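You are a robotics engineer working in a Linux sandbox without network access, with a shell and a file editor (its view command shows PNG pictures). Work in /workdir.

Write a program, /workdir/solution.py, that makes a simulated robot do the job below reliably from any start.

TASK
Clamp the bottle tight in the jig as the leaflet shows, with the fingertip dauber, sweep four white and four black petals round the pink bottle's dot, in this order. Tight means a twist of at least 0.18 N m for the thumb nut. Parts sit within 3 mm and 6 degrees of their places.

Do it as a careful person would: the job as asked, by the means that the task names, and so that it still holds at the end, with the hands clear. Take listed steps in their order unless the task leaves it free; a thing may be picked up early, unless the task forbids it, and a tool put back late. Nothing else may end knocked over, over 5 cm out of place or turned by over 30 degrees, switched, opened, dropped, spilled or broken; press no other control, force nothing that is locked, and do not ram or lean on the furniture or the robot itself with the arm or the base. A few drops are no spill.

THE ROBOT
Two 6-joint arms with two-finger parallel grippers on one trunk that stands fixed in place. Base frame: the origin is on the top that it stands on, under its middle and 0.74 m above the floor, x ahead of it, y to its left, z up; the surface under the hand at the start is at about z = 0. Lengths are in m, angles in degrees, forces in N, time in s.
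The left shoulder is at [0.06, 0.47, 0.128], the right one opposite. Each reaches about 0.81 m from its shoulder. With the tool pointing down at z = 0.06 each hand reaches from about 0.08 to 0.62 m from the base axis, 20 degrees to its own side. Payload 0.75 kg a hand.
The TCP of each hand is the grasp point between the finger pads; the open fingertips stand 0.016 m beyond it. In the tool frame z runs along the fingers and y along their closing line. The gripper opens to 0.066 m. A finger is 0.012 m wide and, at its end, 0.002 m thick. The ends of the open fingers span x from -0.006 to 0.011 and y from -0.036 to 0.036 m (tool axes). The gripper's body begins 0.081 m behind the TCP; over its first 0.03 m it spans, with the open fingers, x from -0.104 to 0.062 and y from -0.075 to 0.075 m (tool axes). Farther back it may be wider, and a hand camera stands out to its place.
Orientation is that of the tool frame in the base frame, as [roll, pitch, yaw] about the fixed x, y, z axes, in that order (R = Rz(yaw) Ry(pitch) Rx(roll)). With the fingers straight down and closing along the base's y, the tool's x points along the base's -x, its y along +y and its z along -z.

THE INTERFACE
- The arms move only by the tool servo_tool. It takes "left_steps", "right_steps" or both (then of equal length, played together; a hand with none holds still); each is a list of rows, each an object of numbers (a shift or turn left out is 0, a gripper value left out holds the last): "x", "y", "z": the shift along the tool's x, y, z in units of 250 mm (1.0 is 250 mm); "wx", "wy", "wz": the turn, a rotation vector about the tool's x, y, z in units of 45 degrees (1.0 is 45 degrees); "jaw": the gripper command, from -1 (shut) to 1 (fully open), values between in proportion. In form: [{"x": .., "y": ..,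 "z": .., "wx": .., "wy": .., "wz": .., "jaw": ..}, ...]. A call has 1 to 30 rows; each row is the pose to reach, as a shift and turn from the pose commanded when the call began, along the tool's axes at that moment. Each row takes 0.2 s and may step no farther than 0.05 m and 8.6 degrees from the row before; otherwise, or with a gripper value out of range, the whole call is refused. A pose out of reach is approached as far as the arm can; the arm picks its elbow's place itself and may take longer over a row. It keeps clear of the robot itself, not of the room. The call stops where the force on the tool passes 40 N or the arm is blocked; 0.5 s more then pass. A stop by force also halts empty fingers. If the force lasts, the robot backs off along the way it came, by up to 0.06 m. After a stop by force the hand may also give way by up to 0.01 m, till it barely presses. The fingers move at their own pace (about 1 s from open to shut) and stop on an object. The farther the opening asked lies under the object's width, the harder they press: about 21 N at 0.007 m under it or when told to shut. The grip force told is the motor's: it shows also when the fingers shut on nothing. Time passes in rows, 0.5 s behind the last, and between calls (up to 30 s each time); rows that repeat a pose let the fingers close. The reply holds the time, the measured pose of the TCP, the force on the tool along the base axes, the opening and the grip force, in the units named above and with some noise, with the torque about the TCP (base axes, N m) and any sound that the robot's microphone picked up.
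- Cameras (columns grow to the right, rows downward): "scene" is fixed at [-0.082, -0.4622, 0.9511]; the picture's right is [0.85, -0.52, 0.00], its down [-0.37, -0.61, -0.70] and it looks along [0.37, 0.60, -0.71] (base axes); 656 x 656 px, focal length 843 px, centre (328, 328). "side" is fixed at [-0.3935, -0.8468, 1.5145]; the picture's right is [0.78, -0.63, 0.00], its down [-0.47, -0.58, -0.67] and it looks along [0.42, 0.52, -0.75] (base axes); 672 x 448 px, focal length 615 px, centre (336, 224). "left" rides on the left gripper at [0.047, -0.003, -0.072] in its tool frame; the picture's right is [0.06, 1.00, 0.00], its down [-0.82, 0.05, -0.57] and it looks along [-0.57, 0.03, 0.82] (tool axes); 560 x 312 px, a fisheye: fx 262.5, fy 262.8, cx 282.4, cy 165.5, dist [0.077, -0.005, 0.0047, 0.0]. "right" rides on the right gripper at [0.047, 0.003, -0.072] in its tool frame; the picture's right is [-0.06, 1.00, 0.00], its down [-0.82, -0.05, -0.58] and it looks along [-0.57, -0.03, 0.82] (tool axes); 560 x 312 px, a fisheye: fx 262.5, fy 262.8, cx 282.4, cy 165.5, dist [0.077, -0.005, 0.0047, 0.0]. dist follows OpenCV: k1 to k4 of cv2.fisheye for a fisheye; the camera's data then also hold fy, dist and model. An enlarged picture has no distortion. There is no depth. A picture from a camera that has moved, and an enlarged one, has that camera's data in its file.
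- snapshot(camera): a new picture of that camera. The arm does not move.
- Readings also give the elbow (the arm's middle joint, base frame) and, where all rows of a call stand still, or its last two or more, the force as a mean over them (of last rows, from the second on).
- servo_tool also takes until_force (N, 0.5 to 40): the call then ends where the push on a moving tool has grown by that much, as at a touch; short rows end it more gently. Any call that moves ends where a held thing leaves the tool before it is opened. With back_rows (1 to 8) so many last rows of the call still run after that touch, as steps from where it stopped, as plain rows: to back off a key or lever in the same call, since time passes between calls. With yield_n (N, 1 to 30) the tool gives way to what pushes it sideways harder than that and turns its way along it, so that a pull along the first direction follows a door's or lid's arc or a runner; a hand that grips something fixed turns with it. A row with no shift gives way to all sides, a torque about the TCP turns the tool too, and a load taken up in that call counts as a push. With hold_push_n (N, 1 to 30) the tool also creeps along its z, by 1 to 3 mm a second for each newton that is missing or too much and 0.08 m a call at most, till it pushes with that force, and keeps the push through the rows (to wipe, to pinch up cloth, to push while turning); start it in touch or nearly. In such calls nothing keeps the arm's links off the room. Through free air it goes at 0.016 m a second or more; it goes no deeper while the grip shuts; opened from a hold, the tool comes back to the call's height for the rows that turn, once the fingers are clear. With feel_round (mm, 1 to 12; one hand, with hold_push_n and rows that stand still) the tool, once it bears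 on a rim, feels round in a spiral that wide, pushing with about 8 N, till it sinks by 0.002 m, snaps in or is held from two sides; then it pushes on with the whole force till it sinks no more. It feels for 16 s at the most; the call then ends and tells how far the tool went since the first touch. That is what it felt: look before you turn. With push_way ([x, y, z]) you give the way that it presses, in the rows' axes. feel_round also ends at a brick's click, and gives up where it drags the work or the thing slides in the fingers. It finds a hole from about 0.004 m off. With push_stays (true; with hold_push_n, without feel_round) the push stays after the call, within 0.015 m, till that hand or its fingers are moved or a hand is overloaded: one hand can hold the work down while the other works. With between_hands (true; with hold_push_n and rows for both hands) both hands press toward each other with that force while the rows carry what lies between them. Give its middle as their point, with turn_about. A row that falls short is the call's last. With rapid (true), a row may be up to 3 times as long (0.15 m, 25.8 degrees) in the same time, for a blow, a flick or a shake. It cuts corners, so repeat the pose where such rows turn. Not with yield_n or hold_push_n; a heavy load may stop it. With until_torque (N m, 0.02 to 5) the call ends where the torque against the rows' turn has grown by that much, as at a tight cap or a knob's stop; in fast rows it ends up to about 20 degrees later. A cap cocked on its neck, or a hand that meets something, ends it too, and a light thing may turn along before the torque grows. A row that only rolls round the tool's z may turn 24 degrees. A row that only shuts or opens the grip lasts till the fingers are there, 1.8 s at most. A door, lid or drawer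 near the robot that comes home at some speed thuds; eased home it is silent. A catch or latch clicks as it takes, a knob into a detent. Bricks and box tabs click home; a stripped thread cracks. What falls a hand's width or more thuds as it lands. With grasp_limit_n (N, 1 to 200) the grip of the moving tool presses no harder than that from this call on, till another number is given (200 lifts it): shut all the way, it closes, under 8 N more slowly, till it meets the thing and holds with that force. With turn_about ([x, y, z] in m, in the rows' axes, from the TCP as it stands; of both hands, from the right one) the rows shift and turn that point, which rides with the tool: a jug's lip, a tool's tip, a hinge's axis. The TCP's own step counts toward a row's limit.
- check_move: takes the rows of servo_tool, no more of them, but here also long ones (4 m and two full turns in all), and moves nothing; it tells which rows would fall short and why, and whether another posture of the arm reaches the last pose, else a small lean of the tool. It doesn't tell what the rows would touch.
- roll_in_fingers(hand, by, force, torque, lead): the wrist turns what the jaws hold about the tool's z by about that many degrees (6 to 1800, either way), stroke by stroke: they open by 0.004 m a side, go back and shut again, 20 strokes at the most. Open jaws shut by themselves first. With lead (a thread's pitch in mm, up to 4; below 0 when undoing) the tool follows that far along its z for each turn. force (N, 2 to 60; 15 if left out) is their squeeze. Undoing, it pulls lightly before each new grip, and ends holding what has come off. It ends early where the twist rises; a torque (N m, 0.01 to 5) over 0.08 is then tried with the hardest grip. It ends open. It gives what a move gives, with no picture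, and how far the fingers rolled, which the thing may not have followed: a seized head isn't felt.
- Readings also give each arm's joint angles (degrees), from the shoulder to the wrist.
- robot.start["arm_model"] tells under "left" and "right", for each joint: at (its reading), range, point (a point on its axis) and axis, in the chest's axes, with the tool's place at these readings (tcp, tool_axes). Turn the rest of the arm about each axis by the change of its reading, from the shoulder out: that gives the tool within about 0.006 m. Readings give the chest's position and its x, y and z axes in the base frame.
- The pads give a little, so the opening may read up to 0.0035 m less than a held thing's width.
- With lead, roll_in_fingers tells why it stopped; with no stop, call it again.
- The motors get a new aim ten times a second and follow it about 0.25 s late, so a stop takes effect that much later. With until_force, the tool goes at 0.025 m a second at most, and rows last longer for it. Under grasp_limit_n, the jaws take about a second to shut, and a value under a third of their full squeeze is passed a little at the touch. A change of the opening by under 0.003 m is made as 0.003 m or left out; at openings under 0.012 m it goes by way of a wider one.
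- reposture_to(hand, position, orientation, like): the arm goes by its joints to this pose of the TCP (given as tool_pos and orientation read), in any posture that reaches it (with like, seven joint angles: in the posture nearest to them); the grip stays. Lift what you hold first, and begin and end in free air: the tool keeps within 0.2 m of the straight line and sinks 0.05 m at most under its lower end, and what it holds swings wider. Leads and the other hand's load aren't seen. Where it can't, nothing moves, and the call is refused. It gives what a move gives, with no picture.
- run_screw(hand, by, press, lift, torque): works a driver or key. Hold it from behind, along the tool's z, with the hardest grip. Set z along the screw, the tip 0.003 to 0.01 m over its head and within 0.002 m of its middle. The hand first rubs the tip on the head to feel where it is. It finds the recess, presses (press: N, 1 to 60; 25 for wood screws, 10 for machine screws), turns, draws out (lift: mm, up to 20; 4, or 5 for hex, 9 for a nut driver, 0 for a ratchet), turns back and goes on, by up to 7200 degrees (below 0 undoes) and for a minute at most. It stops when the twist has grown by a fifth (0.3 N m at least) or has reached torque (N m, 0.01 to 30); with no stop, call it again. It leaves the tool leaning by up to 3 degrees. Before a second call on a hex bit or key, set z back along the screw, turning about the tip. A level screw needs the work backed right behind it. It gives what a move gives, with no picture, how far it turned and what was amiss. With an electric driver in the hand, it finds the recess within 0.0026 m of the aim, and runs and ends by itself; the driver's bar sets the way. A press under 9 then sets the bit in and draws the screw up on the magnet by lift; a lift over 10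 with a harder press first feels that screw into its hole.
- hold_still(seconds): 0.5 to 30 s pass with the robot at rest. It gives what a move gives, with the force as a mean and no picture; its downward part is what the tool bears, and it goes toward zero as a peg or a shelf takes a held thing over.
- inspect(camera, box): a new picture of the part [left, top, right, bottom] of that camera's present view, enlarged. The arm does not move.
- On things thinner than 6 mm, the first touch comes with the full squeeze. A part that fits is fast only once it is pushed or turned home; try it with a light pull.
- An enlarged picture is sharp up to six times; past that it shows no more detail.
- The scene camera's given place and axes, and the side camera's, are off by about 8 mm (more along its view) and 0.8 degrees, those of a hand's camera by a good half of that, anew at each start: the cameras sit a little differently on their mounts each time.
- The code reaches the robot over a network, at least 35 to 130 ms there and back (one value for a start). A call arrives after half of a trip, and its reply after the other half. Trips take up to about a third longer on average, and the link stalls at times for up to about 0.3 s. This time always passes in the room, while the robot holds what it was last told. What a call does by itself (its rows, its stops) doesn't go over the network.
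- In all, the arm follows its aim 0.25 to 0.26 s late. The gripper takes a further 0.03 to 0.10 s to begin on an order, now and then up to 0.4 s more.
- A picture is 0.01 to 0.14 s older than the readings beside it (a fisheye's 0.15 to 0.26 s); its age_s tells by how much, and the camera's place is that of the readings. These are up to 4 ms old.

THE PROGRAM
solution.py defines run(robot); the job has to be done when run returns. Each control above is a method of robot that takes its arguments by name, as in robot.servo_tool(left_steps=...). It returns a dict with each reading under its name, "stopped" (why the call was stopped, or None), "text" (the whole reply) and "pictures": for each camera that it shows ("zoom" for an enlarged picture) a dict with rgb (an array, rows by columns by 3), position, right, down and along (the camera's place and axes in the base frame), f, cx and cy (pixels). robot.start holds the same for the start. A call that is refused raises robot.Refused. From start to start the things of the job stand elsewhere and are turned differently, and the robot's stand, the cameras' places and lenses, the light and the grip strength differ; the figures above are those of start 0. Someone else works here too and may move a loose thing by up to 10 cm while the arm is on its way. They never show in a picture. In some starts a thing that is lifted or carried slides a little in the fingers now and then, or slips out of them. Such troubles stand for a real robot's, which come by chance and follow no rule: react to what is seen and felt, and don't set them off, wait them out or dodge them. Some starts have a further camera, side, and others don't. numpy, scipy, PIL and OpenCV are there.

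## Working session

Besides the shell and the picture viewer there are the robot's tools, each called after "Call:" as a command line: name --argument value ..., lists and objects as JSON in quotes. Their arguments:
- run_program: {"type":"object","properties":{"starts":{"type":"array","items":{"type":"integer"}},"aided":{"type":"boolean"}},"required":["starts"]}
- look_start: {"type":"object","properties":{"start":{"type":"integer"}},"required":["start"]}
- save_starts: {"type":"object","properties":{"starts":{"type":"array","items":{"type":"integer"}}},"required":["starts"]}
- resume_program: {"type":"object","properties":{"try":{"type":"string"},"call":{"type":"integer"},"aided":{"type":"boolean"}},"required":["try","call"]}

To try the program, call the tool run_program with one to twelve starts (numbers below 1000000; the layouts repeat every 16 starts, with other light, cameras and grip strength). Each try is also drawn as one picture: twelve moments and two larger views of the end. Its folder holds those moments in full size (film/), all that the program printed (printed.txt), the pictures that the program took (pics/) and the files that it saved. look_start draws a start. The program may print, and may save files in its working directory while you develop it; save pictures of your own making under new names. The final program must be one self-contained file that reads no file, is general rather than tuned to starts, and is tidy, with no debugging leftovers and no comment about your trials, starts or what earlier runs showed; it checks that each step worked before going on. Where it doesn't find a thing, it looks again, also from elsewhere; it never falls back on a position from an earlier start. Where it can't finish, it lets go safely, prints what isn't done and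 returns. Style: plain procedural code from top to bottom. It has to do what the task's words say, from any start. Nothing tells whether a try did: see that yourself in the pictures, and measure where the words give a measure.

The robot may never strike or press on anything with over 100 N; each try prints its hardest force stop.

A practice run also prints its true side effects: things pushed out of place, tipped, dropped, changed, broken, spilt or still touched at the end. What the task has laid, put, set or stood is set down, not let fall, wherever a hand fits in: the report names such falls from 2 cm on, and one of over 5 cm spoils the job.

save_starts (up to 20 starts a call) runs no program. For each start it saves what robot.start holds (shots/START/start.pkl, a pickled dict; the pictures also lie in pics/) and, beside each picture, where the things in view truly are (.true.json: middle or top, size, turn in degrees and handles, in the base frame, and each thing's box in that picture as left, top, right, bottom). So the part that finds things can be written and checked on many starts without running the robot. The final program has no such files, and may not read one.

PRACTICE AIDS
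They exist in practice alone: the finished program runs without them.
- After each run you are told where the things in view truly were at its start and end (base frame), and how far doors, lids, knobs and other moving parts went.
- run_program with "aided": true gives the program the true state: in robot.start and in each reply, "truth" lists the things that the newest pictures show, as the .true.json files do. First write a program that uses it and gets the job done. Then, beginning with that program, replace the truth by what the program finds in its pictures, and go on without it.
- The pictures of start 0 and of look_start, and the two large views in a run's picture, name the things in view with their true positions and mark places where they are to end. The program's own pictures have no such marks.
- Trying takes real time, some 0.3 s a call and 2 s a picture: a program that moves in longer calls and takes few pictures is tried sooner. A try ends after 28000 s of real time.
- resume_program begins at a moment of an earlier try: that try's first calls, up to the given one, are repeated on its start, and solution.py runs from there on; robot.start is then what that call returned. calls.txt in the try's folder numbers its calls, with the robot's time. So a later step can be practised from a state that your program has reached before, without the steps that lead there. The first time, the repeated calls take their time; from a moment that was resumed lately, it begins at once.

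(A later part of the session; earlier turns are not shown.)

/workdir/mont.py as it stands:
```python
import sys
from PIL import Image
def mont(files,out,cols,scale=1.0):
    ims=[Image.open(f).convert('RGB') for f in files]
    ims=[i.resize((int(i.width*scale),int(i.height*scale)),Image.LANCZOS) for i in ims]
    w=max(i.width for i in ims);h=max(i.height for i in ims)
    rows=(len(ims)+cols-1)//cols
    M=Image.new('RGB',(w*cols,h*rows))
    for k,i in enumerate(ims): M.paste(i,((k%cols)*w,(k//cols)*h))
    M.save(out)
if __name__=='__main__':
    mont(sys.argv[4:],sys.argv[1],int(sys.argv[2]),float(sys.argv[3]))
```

```bash
cd /workdir; ls -la --time-style=+%H:%M runs/036_start{1,4,11}/log.txt runs/036_start4/state_01.pkl; cat > step.sh <<'E'
#!/bin/bash
# step.sh rundir from [to] : log of steps
awk -v a=$2 -v b=${3:-$2} '/^=====/{on=($2>=a && $2<=b)} on' runs/$1/log.txt | awk '/^   \[k/{printf " %s",$1;next}{printf "\n%s",$0}' | sed 's/  */ /g; s/stopped in row [0-9]* (\w* hand): //; s/; the commanded pose is now the measured one//' | cut -c1-150; echo
E
chmod +x step.sh; ./step.sh 036_start1 12 | grep -v "^jig match"; for s in 2 4 6 9 10 11 12; do echo "## $s"; grep -A1 "^bottle off\|^slid" runs/036_start$s/log.txt | grep "off\|slid\|TRUTH" | head -9 | sed 's/  */ /g' | tr '\n' ' '; echo; done
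```

```text
-rw-r--r-- 1 agent agent 23732 01:18 runs/036_start1/log.txt
-rw-r--r-- 1 agent agent 46375 01:29 runs/036_start11/log.txt
-rw-r--r-- 1 agent agent 43118 01:28 runs/036_start4/log.txt
-rw-r--r-- 1 agent agent 44759 00:51 runs/036_start4/state_01.pkl

===== 12 fit_bottle attempt 0 call 256 t 495.6
way with 1 vias; gaps [20. 20. 20.]
bottle match 1.00 of 215 [ 0.33 -0.34 1.05 0. 0.14 0.22] [k056]
bottle match 1.00 of 158 [ 0.18 -0.17 -0.27 0. 0.01 0.1 ] [k057]
closed 50.99999999999999
lifted 50.3
load match 0.89 of 126 [-1.01 0.02 2.64 -0. -3.42 0.15] [k058]
held 50.3 -28.596173374809087 [-1.01 0.02 2.64 -0. -3.42 0.15]
load match 0.98 of 126 [ 0.15 0.15 0.43 0. -0.19 0.08] [k059]
over [-4.18 -0.6 11.81 0.57 -0.29 0.03] 50.3 -28.75141214916911
load match 0.91 of 117 [ 2.93 -0.08 0.37 -0. -0.5 -0.52] [k061]
low [ 0.38 0.57 -1.18 -1.39 -0.74 -0.04] 48.599999999999994 -31.683913567504455
down [ 4.35 2.36 4.33 0.16 -0.29 0.04] 48.300000000000004
 push: None 545.1 [0.09 0.88 4.91]
pushed [ 4.55 2.13 3. 0.26 -0.38 -0.04] 48.300000000000004
bottle match 0.96 of 112 [ 4.82 0.25 0.83 -0. 0.29 -0.09] [k063]
bottle off [ 4.82 0.25 0.83 -0. 0.29 -0.09]
 TRUTH [([0.275, 0.104, 0.073], 0.0, 89)]
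closed 47.300000000000004
slid [-1.69 -0.5 -0.32 -0.1 0.1 0.18]
bottle match 0.98 of 104 [ 4.46 0.11 0.85 -0. 0.31 -0.03] [k064]
bottle off [ 2.78 -0.37 0.53 -0.1 0.4 0.16]
 TRUTH [([0.275, 0.106, 0.073], 0.0, 89)]
closed 46.9
slid [ 0.24 0.37 -0.77 0.01 -0.3 0.2 ]
bottle match 0.99 of 105 [ 2.18 -1.03 2.29 -0. 0.33 0.28] [k065]
bottle off [ 2.42 -0.65 1.53 0.01 0.03 0.48]
 TRUTH [([0.274, 0.107, 0.073], 0.0, 89)]
closed 47.6
slid [ 0.37 -0.02 -0.58 -0.09 -0.3 0.39]
bottle match 0.98 of 105 [ 2.34 -0.54 2.17 -0. 0.4 0.08] [k066]
bottle off [ 2.7 -0.54 1.61 -0.09 0.1 0.47]
 TRUTH [([0.275, 0.107, 0.073], 0.0, 89)]
closed 47.6
slid [ 0.35 -0.38 -0.34 -0.38 -0.21 -0.27]
bottle match 0.97 of 105 [ 1.85 0.08 2. -0. 0.3 0.61] [k067]
bottle off [ 2.19 -0.3 1.66 -0.38 0.1 0.34]
 TRUTH [([0.275, 0.107, 0.073], 0.0, 89)]
closed 47.6
slid [-1.75 -0.69 -0.57 -0.2 0.2 -0.03]
Trouble: the bottle does not lie midway between the end stops
 clamp bar [-149.01 244.36 0. -153.62] peak 0.84 colour 0.79 views 3
 thumb nut [ 50.49 445.02 -0. 76.86] peak 0.71 colour 0.53 views 3
 thumb nut [ 71.53 51.1 0. -77.26] peak 0.66 colour 0.52 views 7

## 2
bottle off [ 4.54 0.71 1.37 0. 0.34 -0.24]  TRUTH [([0.275, 0.105, 0.073], 0.0, 89)] slid [-1.03 -0.08 0.21 0.14 0.07 -0.28] bottle off [ 1.84 -0.09 2.01 0.14 0.36 0.26]  TRUTH [([0.275, 0.108, 0.073], 0.0, 89)] slid [ 0.12 0.12 -0.61 -0.27 -0.02 -0.14] bottle off [ 2.41 -0.11 1.48 -0.27 0.29 -0.03]  TRUTH [([0.275, 0.107, 0.073], 0.0, 89)] slid [-0.89 -0.08 -0.61 0.01 0.1 0.21] 
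## 4
bottle off [ 4.37 0.11 0.23 -0. 0.21 -0.13]  TRUTH [([0.275, 0.104, 0.072], 0.0, 89)] slid [-0.99 -0.39 0.5 -0.01 0.02 -0.3 ] bottle off [ 1.24 -0. 1.13 -0.01 0.15 -0.27]  TRUTH [([0.275, 0.108, 0.073], 0.0, 89)] 
## 6
bottle off [ 4.58 0.56 0.44 -0. 0.3 -0.17]  TRUTH [([0.275, 0.104, 0.072], 0.0, 89)] slid [ 0.06 -0.72 0.13 0. -0.11 0.21] bottle off [ 4.86 0.72 0.44 0. 0.14 -0.39]  TRUTH [([0.275, 0.104, 0.072], 0.0, 90)] slid [ 0.36 -0.37 0.22 0. -0.12 0.01] bottle off [4.37 0.03 0.5 0. 0.16 0.2 ]  TRUTH [([0.275, 0.104, 0.072], 0.0, 90)] slid [ 0.47 -0.2 -0.08 -0.2 -0.2 0.28] 
## 9
bottle off [ 4.84 0.55 1.2 -0. 0.27 -0.47]  TRUTH [([0.276, 0.104, 0.073], -1.0, 89)] slid [-0.5 -0.2 0.5 -0. 0.21 0.4 ] bottle off [ 3.53 -0.29 1.14 -0. 0.44 0.37]  TRUTH [([0.275, 0.106, 0.073], 0.0, 89)] slid [ 0.38 -0.41 -0.53 -0.1 -0.1 0.18] bottle off [ 3.81 -0.33 1.5 -0.1 0.29 0.3 ]  TRUTH [([0.275, 0.106, 0.073], 0.0, 89)] slid [ 0.24 -0.52 -0.06 -0.21 -0.33 -0.24] 
## 10
bottle off [ 1.82 0.56 1.41 -0. 0.17 -0.32]  TRUTH [([0.275, 0.108, 0.073], 0.0, 89)] slid [ 0.1 0.37 0.53 0.08 -0.22 -0.08] bottle off [ 0.72 0.4 2.03 0.08 -0.02 -0.21]  TRUTH [([0.275, 0.109, 0.073], 0.0, 89)] 
## 11
bottle off [ 0.39 -0.51 1.83 0. 0.14 0.34]  TRUTH [([0.275, 0.11, 0.073], 0.0, 89)] 
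## 12
bottle off [-0.01 0.29 1.94 -0. 0.16 -0.24]  TRUTH [([0.275, 0.11, 0.073], 0.0, 89)] 
```

```bash
cd /workdir; ./step.sh 036_start6 12 | head -32; ./step.sh 036_start5 13 15 | cut -c1-130 | grep -v "^jig match 0\.[89]\|^jig match 1"; python3 mont.py /tmp/m.png 2 0.65 runs/036_start6/k06[2-5]*.jpg
```

```text
===== 12 fit_bottle attempt 0 call 271 t 507.7
way with 1 vias; gaps [20. 20. 20.]
jig match 0.99 of 221 [-0.42 0.53 0.28 -0.02 -0.32 0.31]
bottle match 1.00 of 222 [ 1.03 -0.06 0.33 -0. 0.23 0.15] [k057]
jig match 0.97 of 167 [ 0.38 0.25 0.06 0.1 -0.02 0.03]
bottle match 1.00 of 146 [ 0.12 -0.04 0.15 0. -0.13 0.06] [k058]
closed 50.99999999999999
lifted 50.6
load match 0.95 of 103 [-1.15 0.54 2.58 0. -2.94 1.4 ] [k059]
held 50.6 -28.450836727250632 [-1.15 0.54 2.58 0. -2.94 1.4 ]
load match 0.98 of 103 [ 0.01 0.04 0. 0. -0.08 -0. ] [k060]
jig match 1.00 of 67 [-0.27 0.29 0.56 0.17 -0.07 -0.02] [k061]
over [-5.36 0.69 14.21 0.56 -0.04 0.21] 50.4 -28.458323111870996
load match 0.97 of 113 [ 2.15 0.15 1.02 0. -2.15 -0.08] [k062]
jig match 0.89 of 62 [-0.58 -0.17 -0.6 -0.11 -0.05 -0.1 ] [k063]
low [-2.54 -1.25 -3.73 0.43 -1.84 0.73] 49.099999999999994 -30.624346194831027
down [ 5.62 1.9 6.82 0.29 -0.73 -0.8 ] 49.0
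 push: None 553.8 [-1.4 2.16 5.73]
pushed [ 5.03 1.71 3.35 0.2 -0.73 -0.8 ] 48.800000000000004
jig match 0.92 of 170 [-0.11 0.26 -0.27 0.17 -0.16 -0.07]
bottle match 0.98 of 110 [ 4.58 0.56 0.44 -0. 0.3 -0.17] [k064]
bottle off [ 4.58 0.56 0.44 -0. 0.3 -0.17]
 TRUTH [([0.275, 0.104, 0.072], 0.0, 89)]
closed 46.699999999999996
slid [ 0.06 -0.72 0.13 0. -0.11 0.21]
jig match 0.97 of 145 [ 0.3 0.05 -0.16 -0.09 -0.09 0.04]
bottle match 0.99 of 97 [ 4.8 1.42 0.3 0. 0.25 -0.61] [k065]
bottle off [ 4.86 0.72 0.44 0. 0.14 -0.39]
 TRUTH [([0.275, 0.104, 0.072], 0.0, 90)]
closed 46.9
slid [ 0.36 -0.37 0.22 0. -0.12 0.01]

===== 13 fit_bottle attempt 0 call 338 t 633.0
way with 1 vias; gaps [20. 20. 20.]
bottle match 1.00 of 223 [ 0.38 -0.26 0.4 0. 0.16 0.11] [k067]
bottle match 1.00 of 152 [ 0.1 -0.12 0.19 0. -0.11 0.06] [k068]
closed 51.4
lifted 50.99999999999999
load match 0.97 of 114 [ 4.49 0.27 -6.08 -0. 0.98 0.33] [k069]
held 46.4 -34.09456594672685 [ 4.49 0.27 -6.08 -0. 0.98 0.33]
load match 0.98 of 114 [ 0.27 0.04 -0.07 0. 0.25 0. ] [k070]
over [-5.32 0.17 13.67 0.56 -0.27 0.15] 46.4 -34.38654677616633
load match 0.96 of 106 [ 0.82 -0.37 -4.66 -0. -2.89 -0.96] [k072]
low [-4.14 0.57 -4.35 -0.26 -2.24 -0.17] 44.699999999999996 -34.92592268821498
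Trouble: the left arm the force on the tool passed its limit at 45 N (the readings are from after the stop)
===== 14 fit_bottle attempt 1 call 384 t 696.0
load match 0.27 of 101 [ 0.76 0.05 -1.98 0. -1.47 -0.03] [k074]
load match 1.00 of 102 [ -1.77 0.6 -18.96 -0. 15.3 0.67] [k075]
Trouble: the left arm the held thing left the tool
jig match 0.61 of 293 [-0.11 0.35 0.23 0.12 -0.07 0.06]
jig match 0.74 of 208 [-0.45 -0.13 -0.54 0.13 0.07 0.07]
jig match 0.69 of 205 [-0.54 -0.59 -0.89 0.02 0.11 0.03]
jig match 0.52 of 231 [-0.09 0.07 -0.2 0.14 -0.05 -0.06]
jig match 0.68 of 346 [ 0.53 0.06 -0.4 0.18 -0.1 -0.04]
 bottle [ 463.87 519.36 40. -105.02] peak 0.82 colour 0.49 views 0
 bottle [ -4.37 -32.71 40. -93.28] peak 0.78 colour 0.75 views 0
 bottle [ 374.77 505.23 40. -124.3 ] peak 0.76 colour 0.40 views 0
 bottle [ 389.39 137.21 40. -168.57] peak 0.59 colour 0.21 views 0
 clamp bar [-43.31 350.84 0. 6.95] peak 0.83 colour 0.86 views 3
 thumb nut [-40.69 471.76 0. 141.17] peak 0.63 colour 0.53 views 2
 thumb nut [ 82.93 164.37 0. 13.81] peak 0.58 colour 0.45 views 4
 thumb nut [-211.13 -427.21 0. -36.27] peak 0.54 colour 0.65 views 0
 thumb nut [-179.85 -386.42 0. -38.71] peak 0.55 colour 0.59 views 0
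 thumb nut [ 91.81 -426.31 0. -16.14] peak 0.53 colour 0.65 views 0
jig match 0.75 of 181 [-0.2 0.16 0. 0.06 0.02 -0.09]
jig match 0.61 of 275 [ 0.22 0.21 -0.2 0.1 -0.05 0.05]
jig match 0.75 of 427 [-0.51 0.4 -0.82 0.07 0.11 -0.02]
jig match 0.67 of 273 [-0.41 -0.09 -0.1 0.03 0.06 0.1 ]
jig match 0.51 of 197 [ 0.13 0.63 -1.3 0.06 -0.02 -0.03]
jig match 0.68 of 309 [ 0. -0.09 -0.48 0.06 -0.14 0.01]
jig match 0.00 of 0 [ 0. -0. 0. 0. -0. 0.]
jig match 0.00 of 0 [ 0. -0. -0. -0. 0. -0.]
 bottle [ 440.88 472.23 40. -148.38] peak 0.85 colour 0.45 views 0
 bottle [ -4.22 -31.42 40. -90.99] peak 0.85 colour 0.79 views 1
 clamp bar [-43.31 350.79 0. 7. ] peak 0.86 colour 0.91 views 7
 thumb nut [-40.93 471.58 0. 123.85] peak 0.73 colour 0.55 views 5
 thumb nut [-126.45 394.19 0. 105.42] peak 0.59 colour 0.71 views 0
 thumb nut [-126.75 330.63 0. -41.22] peak 0.61 colour 0.79 views 0
 thumb nut [-147.92 303.26 0. 34.09] peak 0.57 colour 0.79 views 0
 thumb nut [-172.21 277.97 0. -119.31] peak 0.59 colour 0.78 views 0
===== 15 fit_bottle attempt 2 call 433 t 777.3
way with 1 vias; gaps [20. 20. 20.]
jig match 0.52 of 162 [-0.18 0.53 -0.5 0.06 -0.04 -0.02]
bottle match 0.14 of 111 [-0.83 -6.92 1.76 0. 0.07 1.37] [k077]
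Trouble: the bottle is not where it was
jig match 0.75 of 330 [-0.18 0.12 0.4 0.09 0.01 -0.03]
jig match 0.72 of 127 [ 0.01 -0.05 -0.09 0.1 -0.07 -0.06]
 clamp bar [-43.33 350.81 0. 7.02] peak 0.83 colour 0.86 views 3
 thumb nut [-40.66 471.63 0. 135.37] peak 0.66 colour 0.55 views 2
 thumb nut [ 82.8 163.92 0. 49.51] peak 0.58 colour 0.45 views 5
 thumb nut [-121.4 -546.68 0. 138.97] peak 0.52 colour 0.33 views 0
 thumb nut [ 173.44 -327.2 0. -90.5 ] peak 0.50 colour 0.24 views 0
 thumb nut [-112.27 -580.31 0. -161.23] peak 0.42 colour 0.19 views 0
```

View /tmp/m.png

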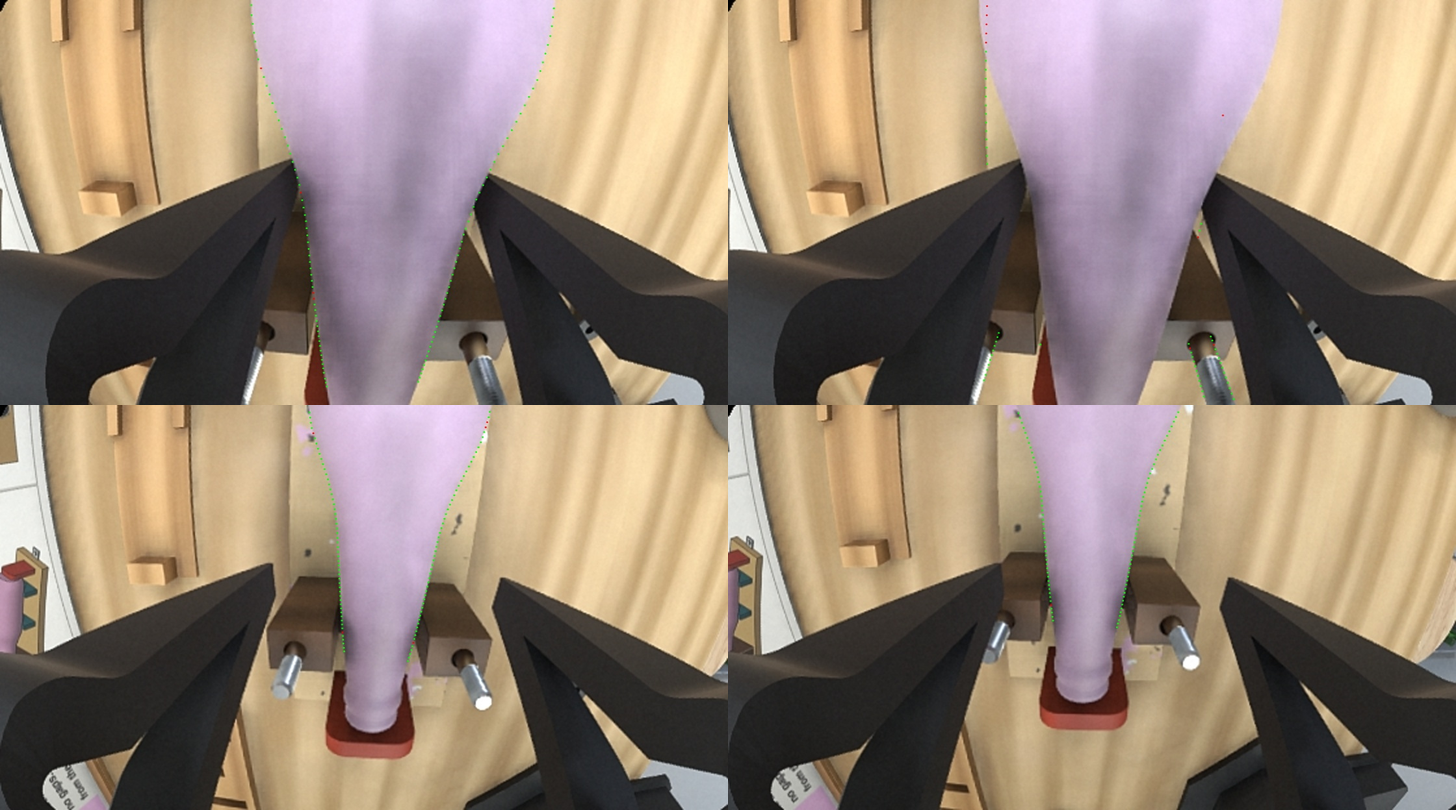

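```bash
cd /workdir; ./step.sh 036_start7 11 | grep -v "^jig match" | head -22; ./step.sh 036_start8 12 | grep -v "^jig match" | head -22; ./step.sh 036_start5 7 8| grep -v "^jig match"; for s in 7 8 5; do grep -h "closed\|load match" runs/036_start$s/log.txt | awk '/closed/{printf "\n%s %s %s: ",$1,$2,$3;next}{gsub(/[\[\]]/,"");printf "(%.1f %.1f %.1f) ",$6,$8,$10}'; echo; done; cat runs/036_start7/calls.txt | sed -n 225,262p | cut -c1-150
```

```text
===== 11 fit_part neck rest (0, 90, 18.0) 105 attempt 0 call 241 t 472.6
grasp [-153.47 236.68 43.54] [25.33 0. 0. 0. 22. ]
way with 1 vias; gaps [20. 20. 15.25]
neck rest match 0.99 of 307 [-0.94 -0.91 0.55 -0.74 0.54 -0.1 ] [k045]
neck rest match 0.95 of 295 [ 0.02 0.02 0.4 0.07 -0.14 -0.02] [k046]
settled [-0.1 -0.07 1.28 0.24 -0.12 0.07]
closed 22.9 23.5
load match 0.90 of 215 [-2.42 1.01 0.84 3.8 0.07 0.01] [k047]
Trouble: the left arm the held thing left the tool
way with 2 vias; gaps [-2.87 12.21 20. 20. ]
 bottle [154.92 -7.49 40. -90.14] peak 0.88 colour 0.74 views 4
 neck rest [-159.44 237.27 0. 37.54] peak 0.75 colour 0.73 views 0
 neck rest [282.61 390.74 0. -92.02] peak 0.66 colour 0.56 views 0
 neck rest [-60.32 484.64 0. 161.18] peak 0.64 colour 0.40 views 0
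 neck rest [ -44.02 -551.55 0. 78.28] peak 0.63 colour 0.38 views 0
 clamp bar [226.45 424.75 0. -87.86] peak 0.85 colour 0.89 views 5
 thumb nut [-108.11 71.43 0. -136.77] peak 0.70 colour 0.54 views 3
 thumb nut [-55.2 246.78 0. 97.2 ] peak 0.66 colour 0.54 views 5
 bottle [154.85 -7.04 40. -90.01] peak 0.89 colour 0.78 views 6
 neck rest [-161.03 240.98 0. 42.29] peak 0.75 colour 0.87 views 0
 neck rest [282.76 390.99 0. -91.38] peak 0.69 colour 0.55 views 0

===== 12 fit_part neck rest (0, 90, 18.0) 105 attempt 0 call 308 t 582.3
grasp [ 16.99 275.69 -176.07] [2.25 0. 1. 0. 0. ]
neck rest match 0.98 of 352 [-0.16 -0. 0.56 -0.05 -0.23 -0.07] [k063]
neck rest match 0.96 of 333 [ 0.26 -0.01 0.33 0.02 0.21 -0.04] [k064]
settled [ 0.85 -0.28 0.16 0.08 0.09 -0.24]
closed 18.9 32.8
load match 0.96 of 304 [ 0.16 -0.32 0.05 -0.54 0.04 0.32] [k065]
load match 0.99 of 302 [-0.56 0.19 0.1 0.19 0.39 0.05] [k066]
fetched 0.5090878181658036 [ 0.01 -0.01 -1. ] [-31.47 0.39 77.15]
way with 3 vias; gaps [20. 20. 20. 20. 20.]
load match 1.00 of 302 [-0.15 0.07 -0.12 0.07 0.06 -0.02] [k067]
lined up True [ -0.53 -0.04 111.65 0.03 0.03 0.2 ]
load match 0.99 of 302 [ 0.02 -0.04 -0.02 -0.02 -0.04 0.03] [k069]
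lined up True [ -0.22 -0.43 107.87 -0.14 -0.1 0.04]
 push: it sank and bears again, or is held from two sides 633.1 [ 0.06 -0.83 8.47]
felt [-5.78 1.08 89.19 1. 0.44 0.85]
 push: None 636.8 [-0.66 -0.15 9.53]
pushed [-4.82 1.31 83.61 1.29 0.43 0.78]
 push: None 640.4 [-1.16 0.82 11.14]
load match 0.96 of 310 [ 5.49 -1.15 -0.96 -0.86 -4.69 0.25] [k071]
seen [ 0.64 0.18 82.24 0.57 -4.25 0.9 ]

===== 7 fit_part saddle (0, -105, 6.0) 12 attempt 0 call 81 t 176.4
grasp [166.15 461.5 144.66] [ 8.62 0. 2. 20. 0. ]
grasp [-170.14 147.44 -75.36] [ 2.66 180. 0. 10. 0. ]
way with 0 vias; gaps [20. 12.46]
saddle match 0.99 of 173 [ 0.8 0.05 0.32 -0. -0.4 0.04] [k001]
saddle match 1.00 of 204 [-0.05 0.15 0.02 0.24 -0.09 0.02] [k002]
settled [ 0.05 -0.59 0.72 0.34 0.16 -0.1 ]
closed 10.9 32.5
load match 0.99 of 192 [-0.62 0.4 0.64 -0.71 0.63 0.07] [k003]
load match 1.00 of 191 [ 0.09 0.12 0.2 0.3 -0.01 0.1 ] [k004]
fetched 0.6112099923362209 [ 0.19 -0.01 -0.98] [-24.61 0.22 34.25]
load match 0.99 of 192 [-0.08 0.01 -0.17 0.08 -0. -0. ] [k005]
lined up True [-0.62 0.05 17.32 -0.1 -0.1 -0.23]
load match 1.00 of 193 [ 0.26 0.18 0.44 0.27 -0.21 0.02] [k007]
lined up False [-1.69 1.09 14.67 0.33 0.23 0.13]
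 push: it sank and bears again, or is held from two sides 257.8 [-0.42 1.07 8.39]
felt [ 1.41 0.28 2.25 0.55 0.12 -0.57]
 push: None 259.4 [-1.38 3.46 7.29]
load match 0.65 of 165 [ 2.49 -0.14 0.51 -0.02 0.81 0.46] [k009]
seen [3.79 0.54 2.77 0.7 0.99 0.03]
saddle match 0.82 of 163 [ 3.64 0.59 2.42 0.35 0.85 -0.08] [k011]
SEATED saddle [ 3.64 0.59 2.42 0.35 0.85 -0.08]
Trouble: the saddle does not sit right
 bottle [155.55 -9.1 40. -90.14] peak 0.88 colour 0.75 views 4
 end stop [ 156.94 276.66 4. -179.69] peak 0.72 colour 0.85 views 5
 end stop [157.41 377.05 4. 179.98] peak 0.69 colour 0.87 views 3
 saddle [166.37 462.51 0. 144.78] peak 0.79 colour 0.80 views 3
 neck rest [ 7.9 235.9 0. 160.5] peak 0.66 colour 0.79 views 4
 clamp bar [-43.4 350.89 0. 7.08] peak 0.83 colour 0.86 views 3
 thumb nut [-40.99 471.52 0. 137.13] peak 0.66 colour 0.54 views 2
 thumb nut [ 82.72 164.14 0. -161.87] peak 0.60 colour 0.48 views 5
 thumb nut [ 85.9 -412.71 0. 151.12] peak 0.54 colour 0.58 views 0
 thumb nut [-224.47 -429.79 0. -39.71] peak 0.53 colour 0.65 views 0
 thumb nut [-191.26 -392.37 0. 155.33] peak 0.52 colour 0.45 views 0
===== 8 fit_part saddle (0, -105, 6.0) 12 attempt 1 call 148 t 297.6
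grasp [ -3.64 -105.59 179.91] [1.37 0. 0. 0. 0. ]
grasp [166.37 462.51 144.78] [20.92 0. 2. 20. 0. ]
way with 1 vias; gaps [20. 20. 20.]
saddle match 0.83 of 200 [-3.74 0.13 3.23 -0.11 0.25 0.02] [k012]
saddle match 0.74 of 221 [ 0.76 -0.02 2.13 0.09 0.13 0.21] [k013]
settled [-0.06 0.58 -1.39 -0.26 0.05 0.03]
closed 10.8 33.0
load match 0.98 of 162 [-2.67 -0.08 0.19 0.61 7.25 0.25] [k014]
load match 0.99 of 185 [-0.4 -0.25 -0.42 -0.15 0.32 0.26] [k015]
fetched 0.6301216498052545 [ 0.13 0.01 -0.99] [-23.2 -0.43 42.05]
way with 1 vias; gaps [ 1.03 20. 20. ]
load match 0.99 of 182 [-0.03 -0.13 -0.04 -0.13 -0.01 -0. ] [k016]
lined up True [ 0.95 -0.77 20.38 -0.56 -0.28 0.08]
load match 0.99 of 183 [-0.14 -0.16 -0.07 -0.26 0.12 -0.01] [k018]
lined up True [ 0.05 -0.12 14.76 -0.04 -0.11 -0.09]
 push: it sank and bears again, or is held from two sides 365.9 [ 0.87 -1.54 7.27]
felt [-0.55 1.03 -0.4 1.24 0.5 0.26]
 push: None 367.5 [ 2.85 -5.59 9.07]
load match 0.98 of 161 [ 0.18 -0.59 -0.23 -1.1 -0.76 -0.38] [k020]
seen [-0.44 0.8 -0.18 0.52 -0.39 -0.05]
saddle match 0.98 of 193 [-0.59 0.75 -0.34 0.48 0.27 -0.14] [k022]
SEATED saddle [-0.59 0.75 -0.34 0.48 0.27 -0.14]


closed 11.0 24.1: (0.9 0.4 -0.0) (0.1 0.1 -0.1) (0.2 -0.2 -0.5) (0.1 0.4 -0.1) (-0.3 -0.5 -0.1) 
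closed 11.0 24.1: (0.1 0.9 -0.2) (-0.1 -0.1 0.1) (-0.3 -0.2 0.2) (0.2 0.2 -0.1) (-0.3 0.8 0.0) 
closed 11.0 24.2: (-1.0 0.2 -0.2) (-2.1 -0.0 2.3) (3.0 -6.0 -3.6) (0.3 -0.1 -0.5) (0.5 2.3 -0.4) 
closed 11.0 24.2: (-0.5 0.8 0.5) (-2.0 0.5 2.7) (-0.3 -0.2 0.2) (0.2 0.1 0.0) (0.5 1.0 -0.9) 
closed 22.9 23.5: (-2.4 0.8 0.1) 
closed 25.4 24.6: (0.1 -0.3 -0.0) (3.7 -7.6 -3.3) (4.4 -4.4 -3.3) 

closed 10.7 32.9: (-0.7 0.7 -0.1) (-0.1 -0.0 0.2) (0.2 0.2 0.0) (0.2 0.3 -0.1) (-0.1 -0.1 -0.2) 
closed 10.7 33.2: (0.5 2.3 -0.4) (0.0 0.1 0.1) (-0.1 -0.2 -0.1) (-1.0 -0.6 0.5) (0.4 0.4 -0.1) 
closed 10.7 32.9: (-0.2 -0.2 -0.2) (-1.5 0.4 2.2) (0.1 -0.4 -0.8) (0.0 -0.0 -0.1) (2.2 1.3 -1.9) 
closed 10.7 32.5: (-0.7 -0.0 -0.9) (-3.1 -0.4 2.8) (0.1 -0.3 -0.8) (0.2 0.4 0.4) (-3.5 0.8 4.3) (-1.2 0.9 2.7) (0.2 0.2 0.1) (-0.3 -0.2 -0.6) (-0.2 -0.2 0.0) (0.4 0.3 -0.1) (-3.0 1.6 5.2) (-5.4 0.2 5.7) (-0.1 0.1 0.1) (1.2 0.1 -1.4) 
closed 18.9 32.8: (0.2 0.1 0.0) (-0.6 0.1 0.4) (-0.1 -0.1 0.1) (0.0 -0.0 -0.0) (5.5 -1.0 -4.7) 

closed 10.9 32.5: (-0.6 0.6 0.6) (0.1 0.2 -0.0) (-0.1 -0.2 -0.0) (0.3 0.4 -0.2) (2.5 0.5 0.8) 
closed 10.8 33.0: (-2.7 0.2 7.2) (-0.4 -0.4 0.3) (-0.0 -0.0 -0.0) (-0.1 -0.1 0.1) (0.2 -0.2 -0.8) 
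closed 10.8 32.7: (1.2 0.7 -1.8) (0.1 -0.2 -0.2) (-0.1 0.1 0.4) (0.0 -0.0 -0.2) (0.9 1.2 -2.1) 
closed 10.9 33.1: (-0.0 0.9 -1.4) (-2.6 -0.1 2.6) (0.2 -0.2 -0.6) (-0.3 0.0 0.4) (0.3 1.0 -0.3) 
closed 10.8 33.5: (-0.1 0.7 0.4) (0.8 0.1 -0.7) (-0.0 -0.2 -0.4) (0.1 0.1 0.1) (0.8 0.2 -1.1) 
closed 19.099999999999998 32.9: (0.4 0.5 0.0) (-0.5 0.1 0.4) (-0.1 -0.2 -0.1) (0.0 -0.0 -0.0) (-0.2 0.4 0.3) 
closed 51.4 : (4.5 -6.1 1.0) (0.3 -0.1 0.2) (0.8 -4.7 -2.9) (0.8 -2.0 -1.5) (-1.8 -19.0 15.3) 
225 438.9 s servo_tool
226 439.7 s servo_tool
227 440.4 s servo_tool
228 440.5 s snapshot
229 441.9 s servo_tool
230 442.8 s servo_tool
231 443.6 s servo_tool
232 444.5 s servo_tool
233 445.3 s servo_tool
234 446.1 s servo_tool
235 464.5 s servo_tool
236 466.1 s servo_tool
237 466.2 s snapshot
238 469.0 s servo_tool
239 471.4 s servo_tool
240 472.6 s servo_tool
241 472.7 s snapshot
242 479.1 s servo_tool
243 484.7 s servo_tool
244 486.3 s servo_tool
245 486.4 s snapshot
246 489.1 s servo_tool
247 489.3 s snapshot
248 491.3 s servo_tool
249 492.1 s servo_tool
250 493.5 s servo_tool
251 493.6 s snapshot
252 496.2 s servo_tool
253 497.8 s hold_still
254 499.4 s servo_tool
255 501.2 s servo_tool
256 502.6 s servo_tool
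257 504.0 s servo_tool
258 505.4 s servo_tool
259 507.1 s servo_tool
260 508.5 s servo_tool
261 511.3 s servo_tool
262 511.4 s snapshot
```

```bash
cd /workdir; ./step.sh 036_start8 12 | grep -v "^jig match" | sed -n 22,40p; ./step.sh 036_start7 11 14 | grep -v "^jig match" | grep -v "peak"; ls runs/036_start7/k04[5-9]* runs/036_start7/k05*;  python3 mont.py /tmp/m.png 3 0.5 runs/036_start7/k04[6-9]*.jpg runs/036_start7/k05[0-4]*.jpg
```

```text
seen [ 0.64 0.18 82.24 0.57 -4.25 0.9 ]
Trouble: the left arm the held thing left the tool
 bottle [155.54 -8.07 40. -90.19] peak 0.87 colour 0.78 views 4
 neck rest [ 142.06 -353.35 0. -92.76] peak 0.70 colour 0.25 views 0
 neck rest [ 73.68 -499.9 0. -80.09] peak 0.68 colour 0.30 views 0
 neck rest [282.27 398.39 0. -89.51] peak 0.66 colour 0.58 views 0
 neck rest [-62.67 475.51 0. 0.66] peak 0.64 colour 0.51 views 0
 clamp bar [ 15.17 445.03 0. -143.17] peak 0.81 colour 0.89 views 3
 thumb nut [ 76.43 -51.07 0. -83.32] peak 0.75 colour 0.55 views 6
 thumb nut [-197.05 220.39 0. 143.2 ] peak 0.59 colour 0.53 views 2
 thumb nut [-124.69 321.83 0. -65.67] peak 0.57 colour 0.43 views 0
 thumb nut [-178.54 270. 0. 152.03] peak 0.56 colour 0.43 views 0
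 thumb nut [-119.86 -551.99 0. 18.68] peak 0.54 colour 0.45 views 0
 bottle [155.31 -8.09 40. -90.06] peak 0.88 colour 0.80 views 7
 neck rest [281.37 392.8 0. -93.56] peak 0.68 colour 0.56 views 0
 neck rest [-108.55 467.25 0. 4.3 ] peak 0.65 colour 0.64 views 0
 neck rest [-107.91 413.36 0. -51.41] peak 0.64 colour 0.35 views 0
 neck rest [ 114.54 -541.4 0. -71.99] peak 0.63 colour 0.32 views 0
 clamp bar [ 15.03 444.81 0. 36.8 ] peak 0.86 colour 0.92 views 7

===== 11 fit_part neck rest (0, 90, 18.0) 105 attempt 0 call 241 t 472.6
grasp [-153.47 236.68 43.54] [25.33 0. 0. 0. 22. ]
way with 1 vias; gaps [20. 20. 15.25]
neck rest match 0.99 of 307 [-0.94 -0.91 0.55 -0.74 0.54 -0.1 ] [k045]
neck rest match 0.95 of 295 [ 0.02 0.02 0.4 0.07 -0.14 -0.02] [k046]
settled [-0.1 -0.07 1.28 0.24 -0.12 0.07]
closed 22.9 23.5
load match 0.90 of 215 [-2.42 1.01 0.84 3.8 0.07 0.01] [k047]
Trouble: the left arm the held thing left the tool
way with 2 vias; gaps [-2.87 12.21 20. 20. ]
===== 12 fit_part neck rest (0, 90, 18.0) 105 attempt 1 call 300 t 577.2
Trouble: the neck rest is not found
===== 13 fit_part neck rest (0, 90, 18.0) 105 attempt 2 call 342 t 677.1
grasp [-166.98 244.05 37.4 ] [ 28.76 180. 1. 0. -28. ]
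neck rest match 0.99 of 424 [ 2.64 0.05 0.24 0.04 -0.71 -0.13] [k048]
neck rest match 0.98 of 413 [-0.62 -0.54 0.41 -0.4 0.09 -0.21] [k049]
settled [-0.79 0.67 1.15 -0.24 -0.31 -0.19]
closed 25.4 24.6
load match 0.93 of 355 [ 0.1 -1.9 -0.34 -1.78 -0. 0.36] [k050]
load match 0.94 of 335 [ 3.73 -5.23 -7.64 -4.27 -3.26 -1.56] [k051]
fetched 31.78628671313762 [-0.06 0.38 -0.92] [-24.92 -27.37 79.46]
set aside at [ 27.28 316.05 0. -0. -0. 121.37]
way with 2 vias; gaps [12.2 20. 14.1 20. ]
load match 0.38 of 324 [ 4.39 -0.21 -4.42 0.79 -3.3 2.11] [k052]
 push: None 743.4 [-0.19 0.41 4.59]
down [-0.75 -0.41 3.59 -0.33 0.15 0.26]
grasp [ 28.02 315.62 121.63] [2.59 0. 1. 0. 0. ]
neck rest match 0.44 of 344 [ 7.37 -1.04 -1.15 -0.1 0.11 3.35] [k053]
Trouble: the neck rest is not where it was
===== 14 fit_part neck rest (0, 90, 18.0) 105 attempt 3 call 412 t 826.5
Trouble: the neck rest is not found

runs/036_start7/k045_part.jpg
runs/036_start7/k046_part.jpg
runs/036_start7/k047_load.jpg
runs/036_start7/k048_part.jpg
runs/036_start7/k049_part.jpg
runs/036_start7/k050_load.jpg
runs/036_start7/k051_load.jpg
runs/036_start7/k052_load.jpg
runs/036_start7/k053_part.jpg
```

View /tmp/m.png

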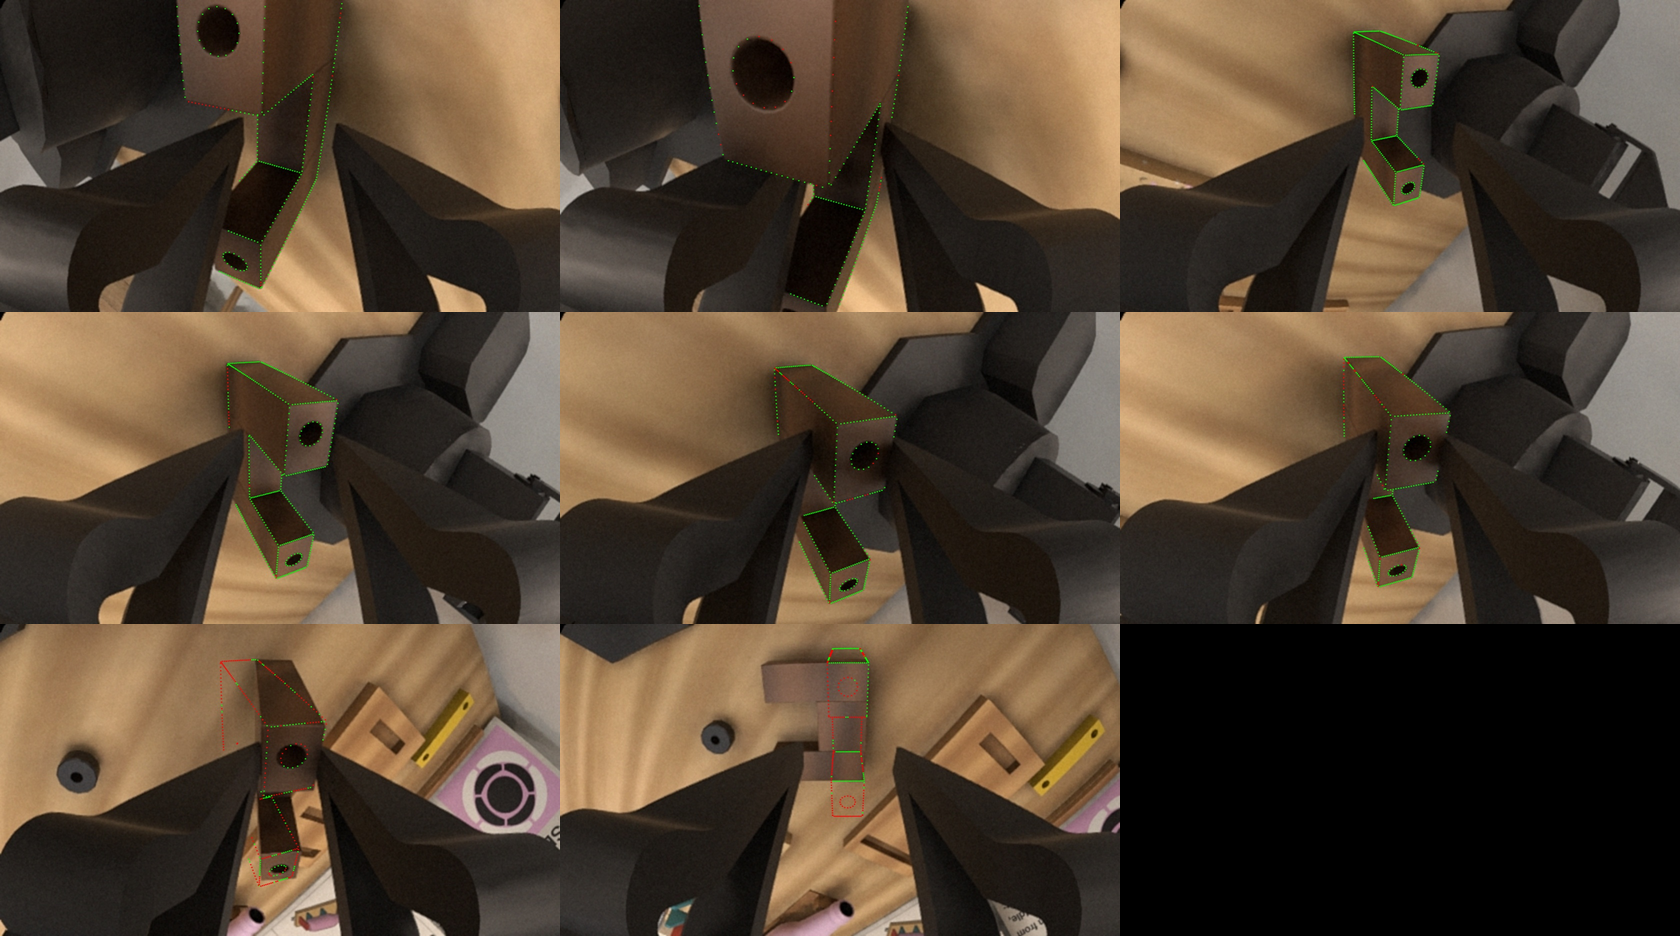

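```bash
cd /workdir; ls; wc -l src/*; cat build.sh sum.sh step.sh last.sh; cat tools/ed.py
```

```text
__pycache__
build.sh
dev.py
dev_hooks.py
dev_vis.py
last.sh
mont.py
pics
runs
shots
solution.py
src
start0
step.sh
sum.sh
tools
zs.py
    63 src/a_geom.py
   190 src/b_shapes.py
   262 src/c_vision.py
   197 src/d_arm.py
   143 src/e_plan.py
   112 src/f_look.py
    95 src/g_find.py
   183 src/g_survey.py
   346 src/h_handle.py
    88 src/i_nuts.py
   270 src/j_paint.py
   132 src/k_main.py
  2081 total
#!/bin/bash
# build.sh main.py : development build
cat src/[a-y]_*.py dev_hooks.py "$@" > solution.py && python3 -m py_compile solution.py
#!/bin/bash
# sum.sh run : steps and troubles of each start
for d in $(ls -d runs/$1_start* | sort -t t -k3 -n); do echo "## $d"; awk '/^=====/{s=$2" "$3" "$4" "$5" "$6" "$7" "$8" "$9" "$10" "$11; sub(/attempt/,"a",s); last=$0} /^Trouble|^Stopped|^The bottle|^FAILED/{print "  ["s"] "$0} END{print "  "last}' $d/log.txt | cut -c1-200; tail -3 $d/printed.txt; done
#!/bin/bash
# step.sh rundir from [to] : log of steps
awk -v a=$2 -v b=${3:-$2} '/^=====/{on=($2>=a && $2<=b)} on' runs/$1/log.txt | awk '/^   \[k/{printf " %s",$1;next}{printf "\n%s",$0}' | sed 's/  */ /g; s/stopped in row [0-9]* (\w* hand): //; s/; the commanded pose is now the measured one//' | cut -c1-150; echo
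#!/bin/bash
# last.sh [n | dir]: log of the n-th last run
if [ -d "runs/$1" ] && [ -n "$1" ]; then D=runs/$1/; else D=$(ls -d runs/*/ | tail -${1:-1} | head -1); fi; echo $D $(date +%H:%M)
awk '/^   \[k/{printf " %s",$1;next}{printf "\n%s",$0}' ${D}log.txt | sed 's/  */ /g; s/stopped in row [0-9]* (\w* hand): //; s/; the commanded pose is now the measured one//' | cut -c1-170; echo; cat ${D}printed.txt | tail -20
class Ed:
    def __init__(s,p): s.p='/workdir/src/'+p;s.s=open(s.p).read()
    def rep(s,a,b,new):
        i=s.s.index(a);s.s=s.s[:i]+new+(s.s[s.s.index(b,i+1):] if b else '');s.save()
    def sub(s,a,b):
        assert s.s.count(a)==1,(s.s.count(a),a)
        s.s=s.s.replace(a,b);s.save()
    def add(s,t): s.s+=t;s.save()
    def save(s): open(s.p,'w').write(s.s)
```

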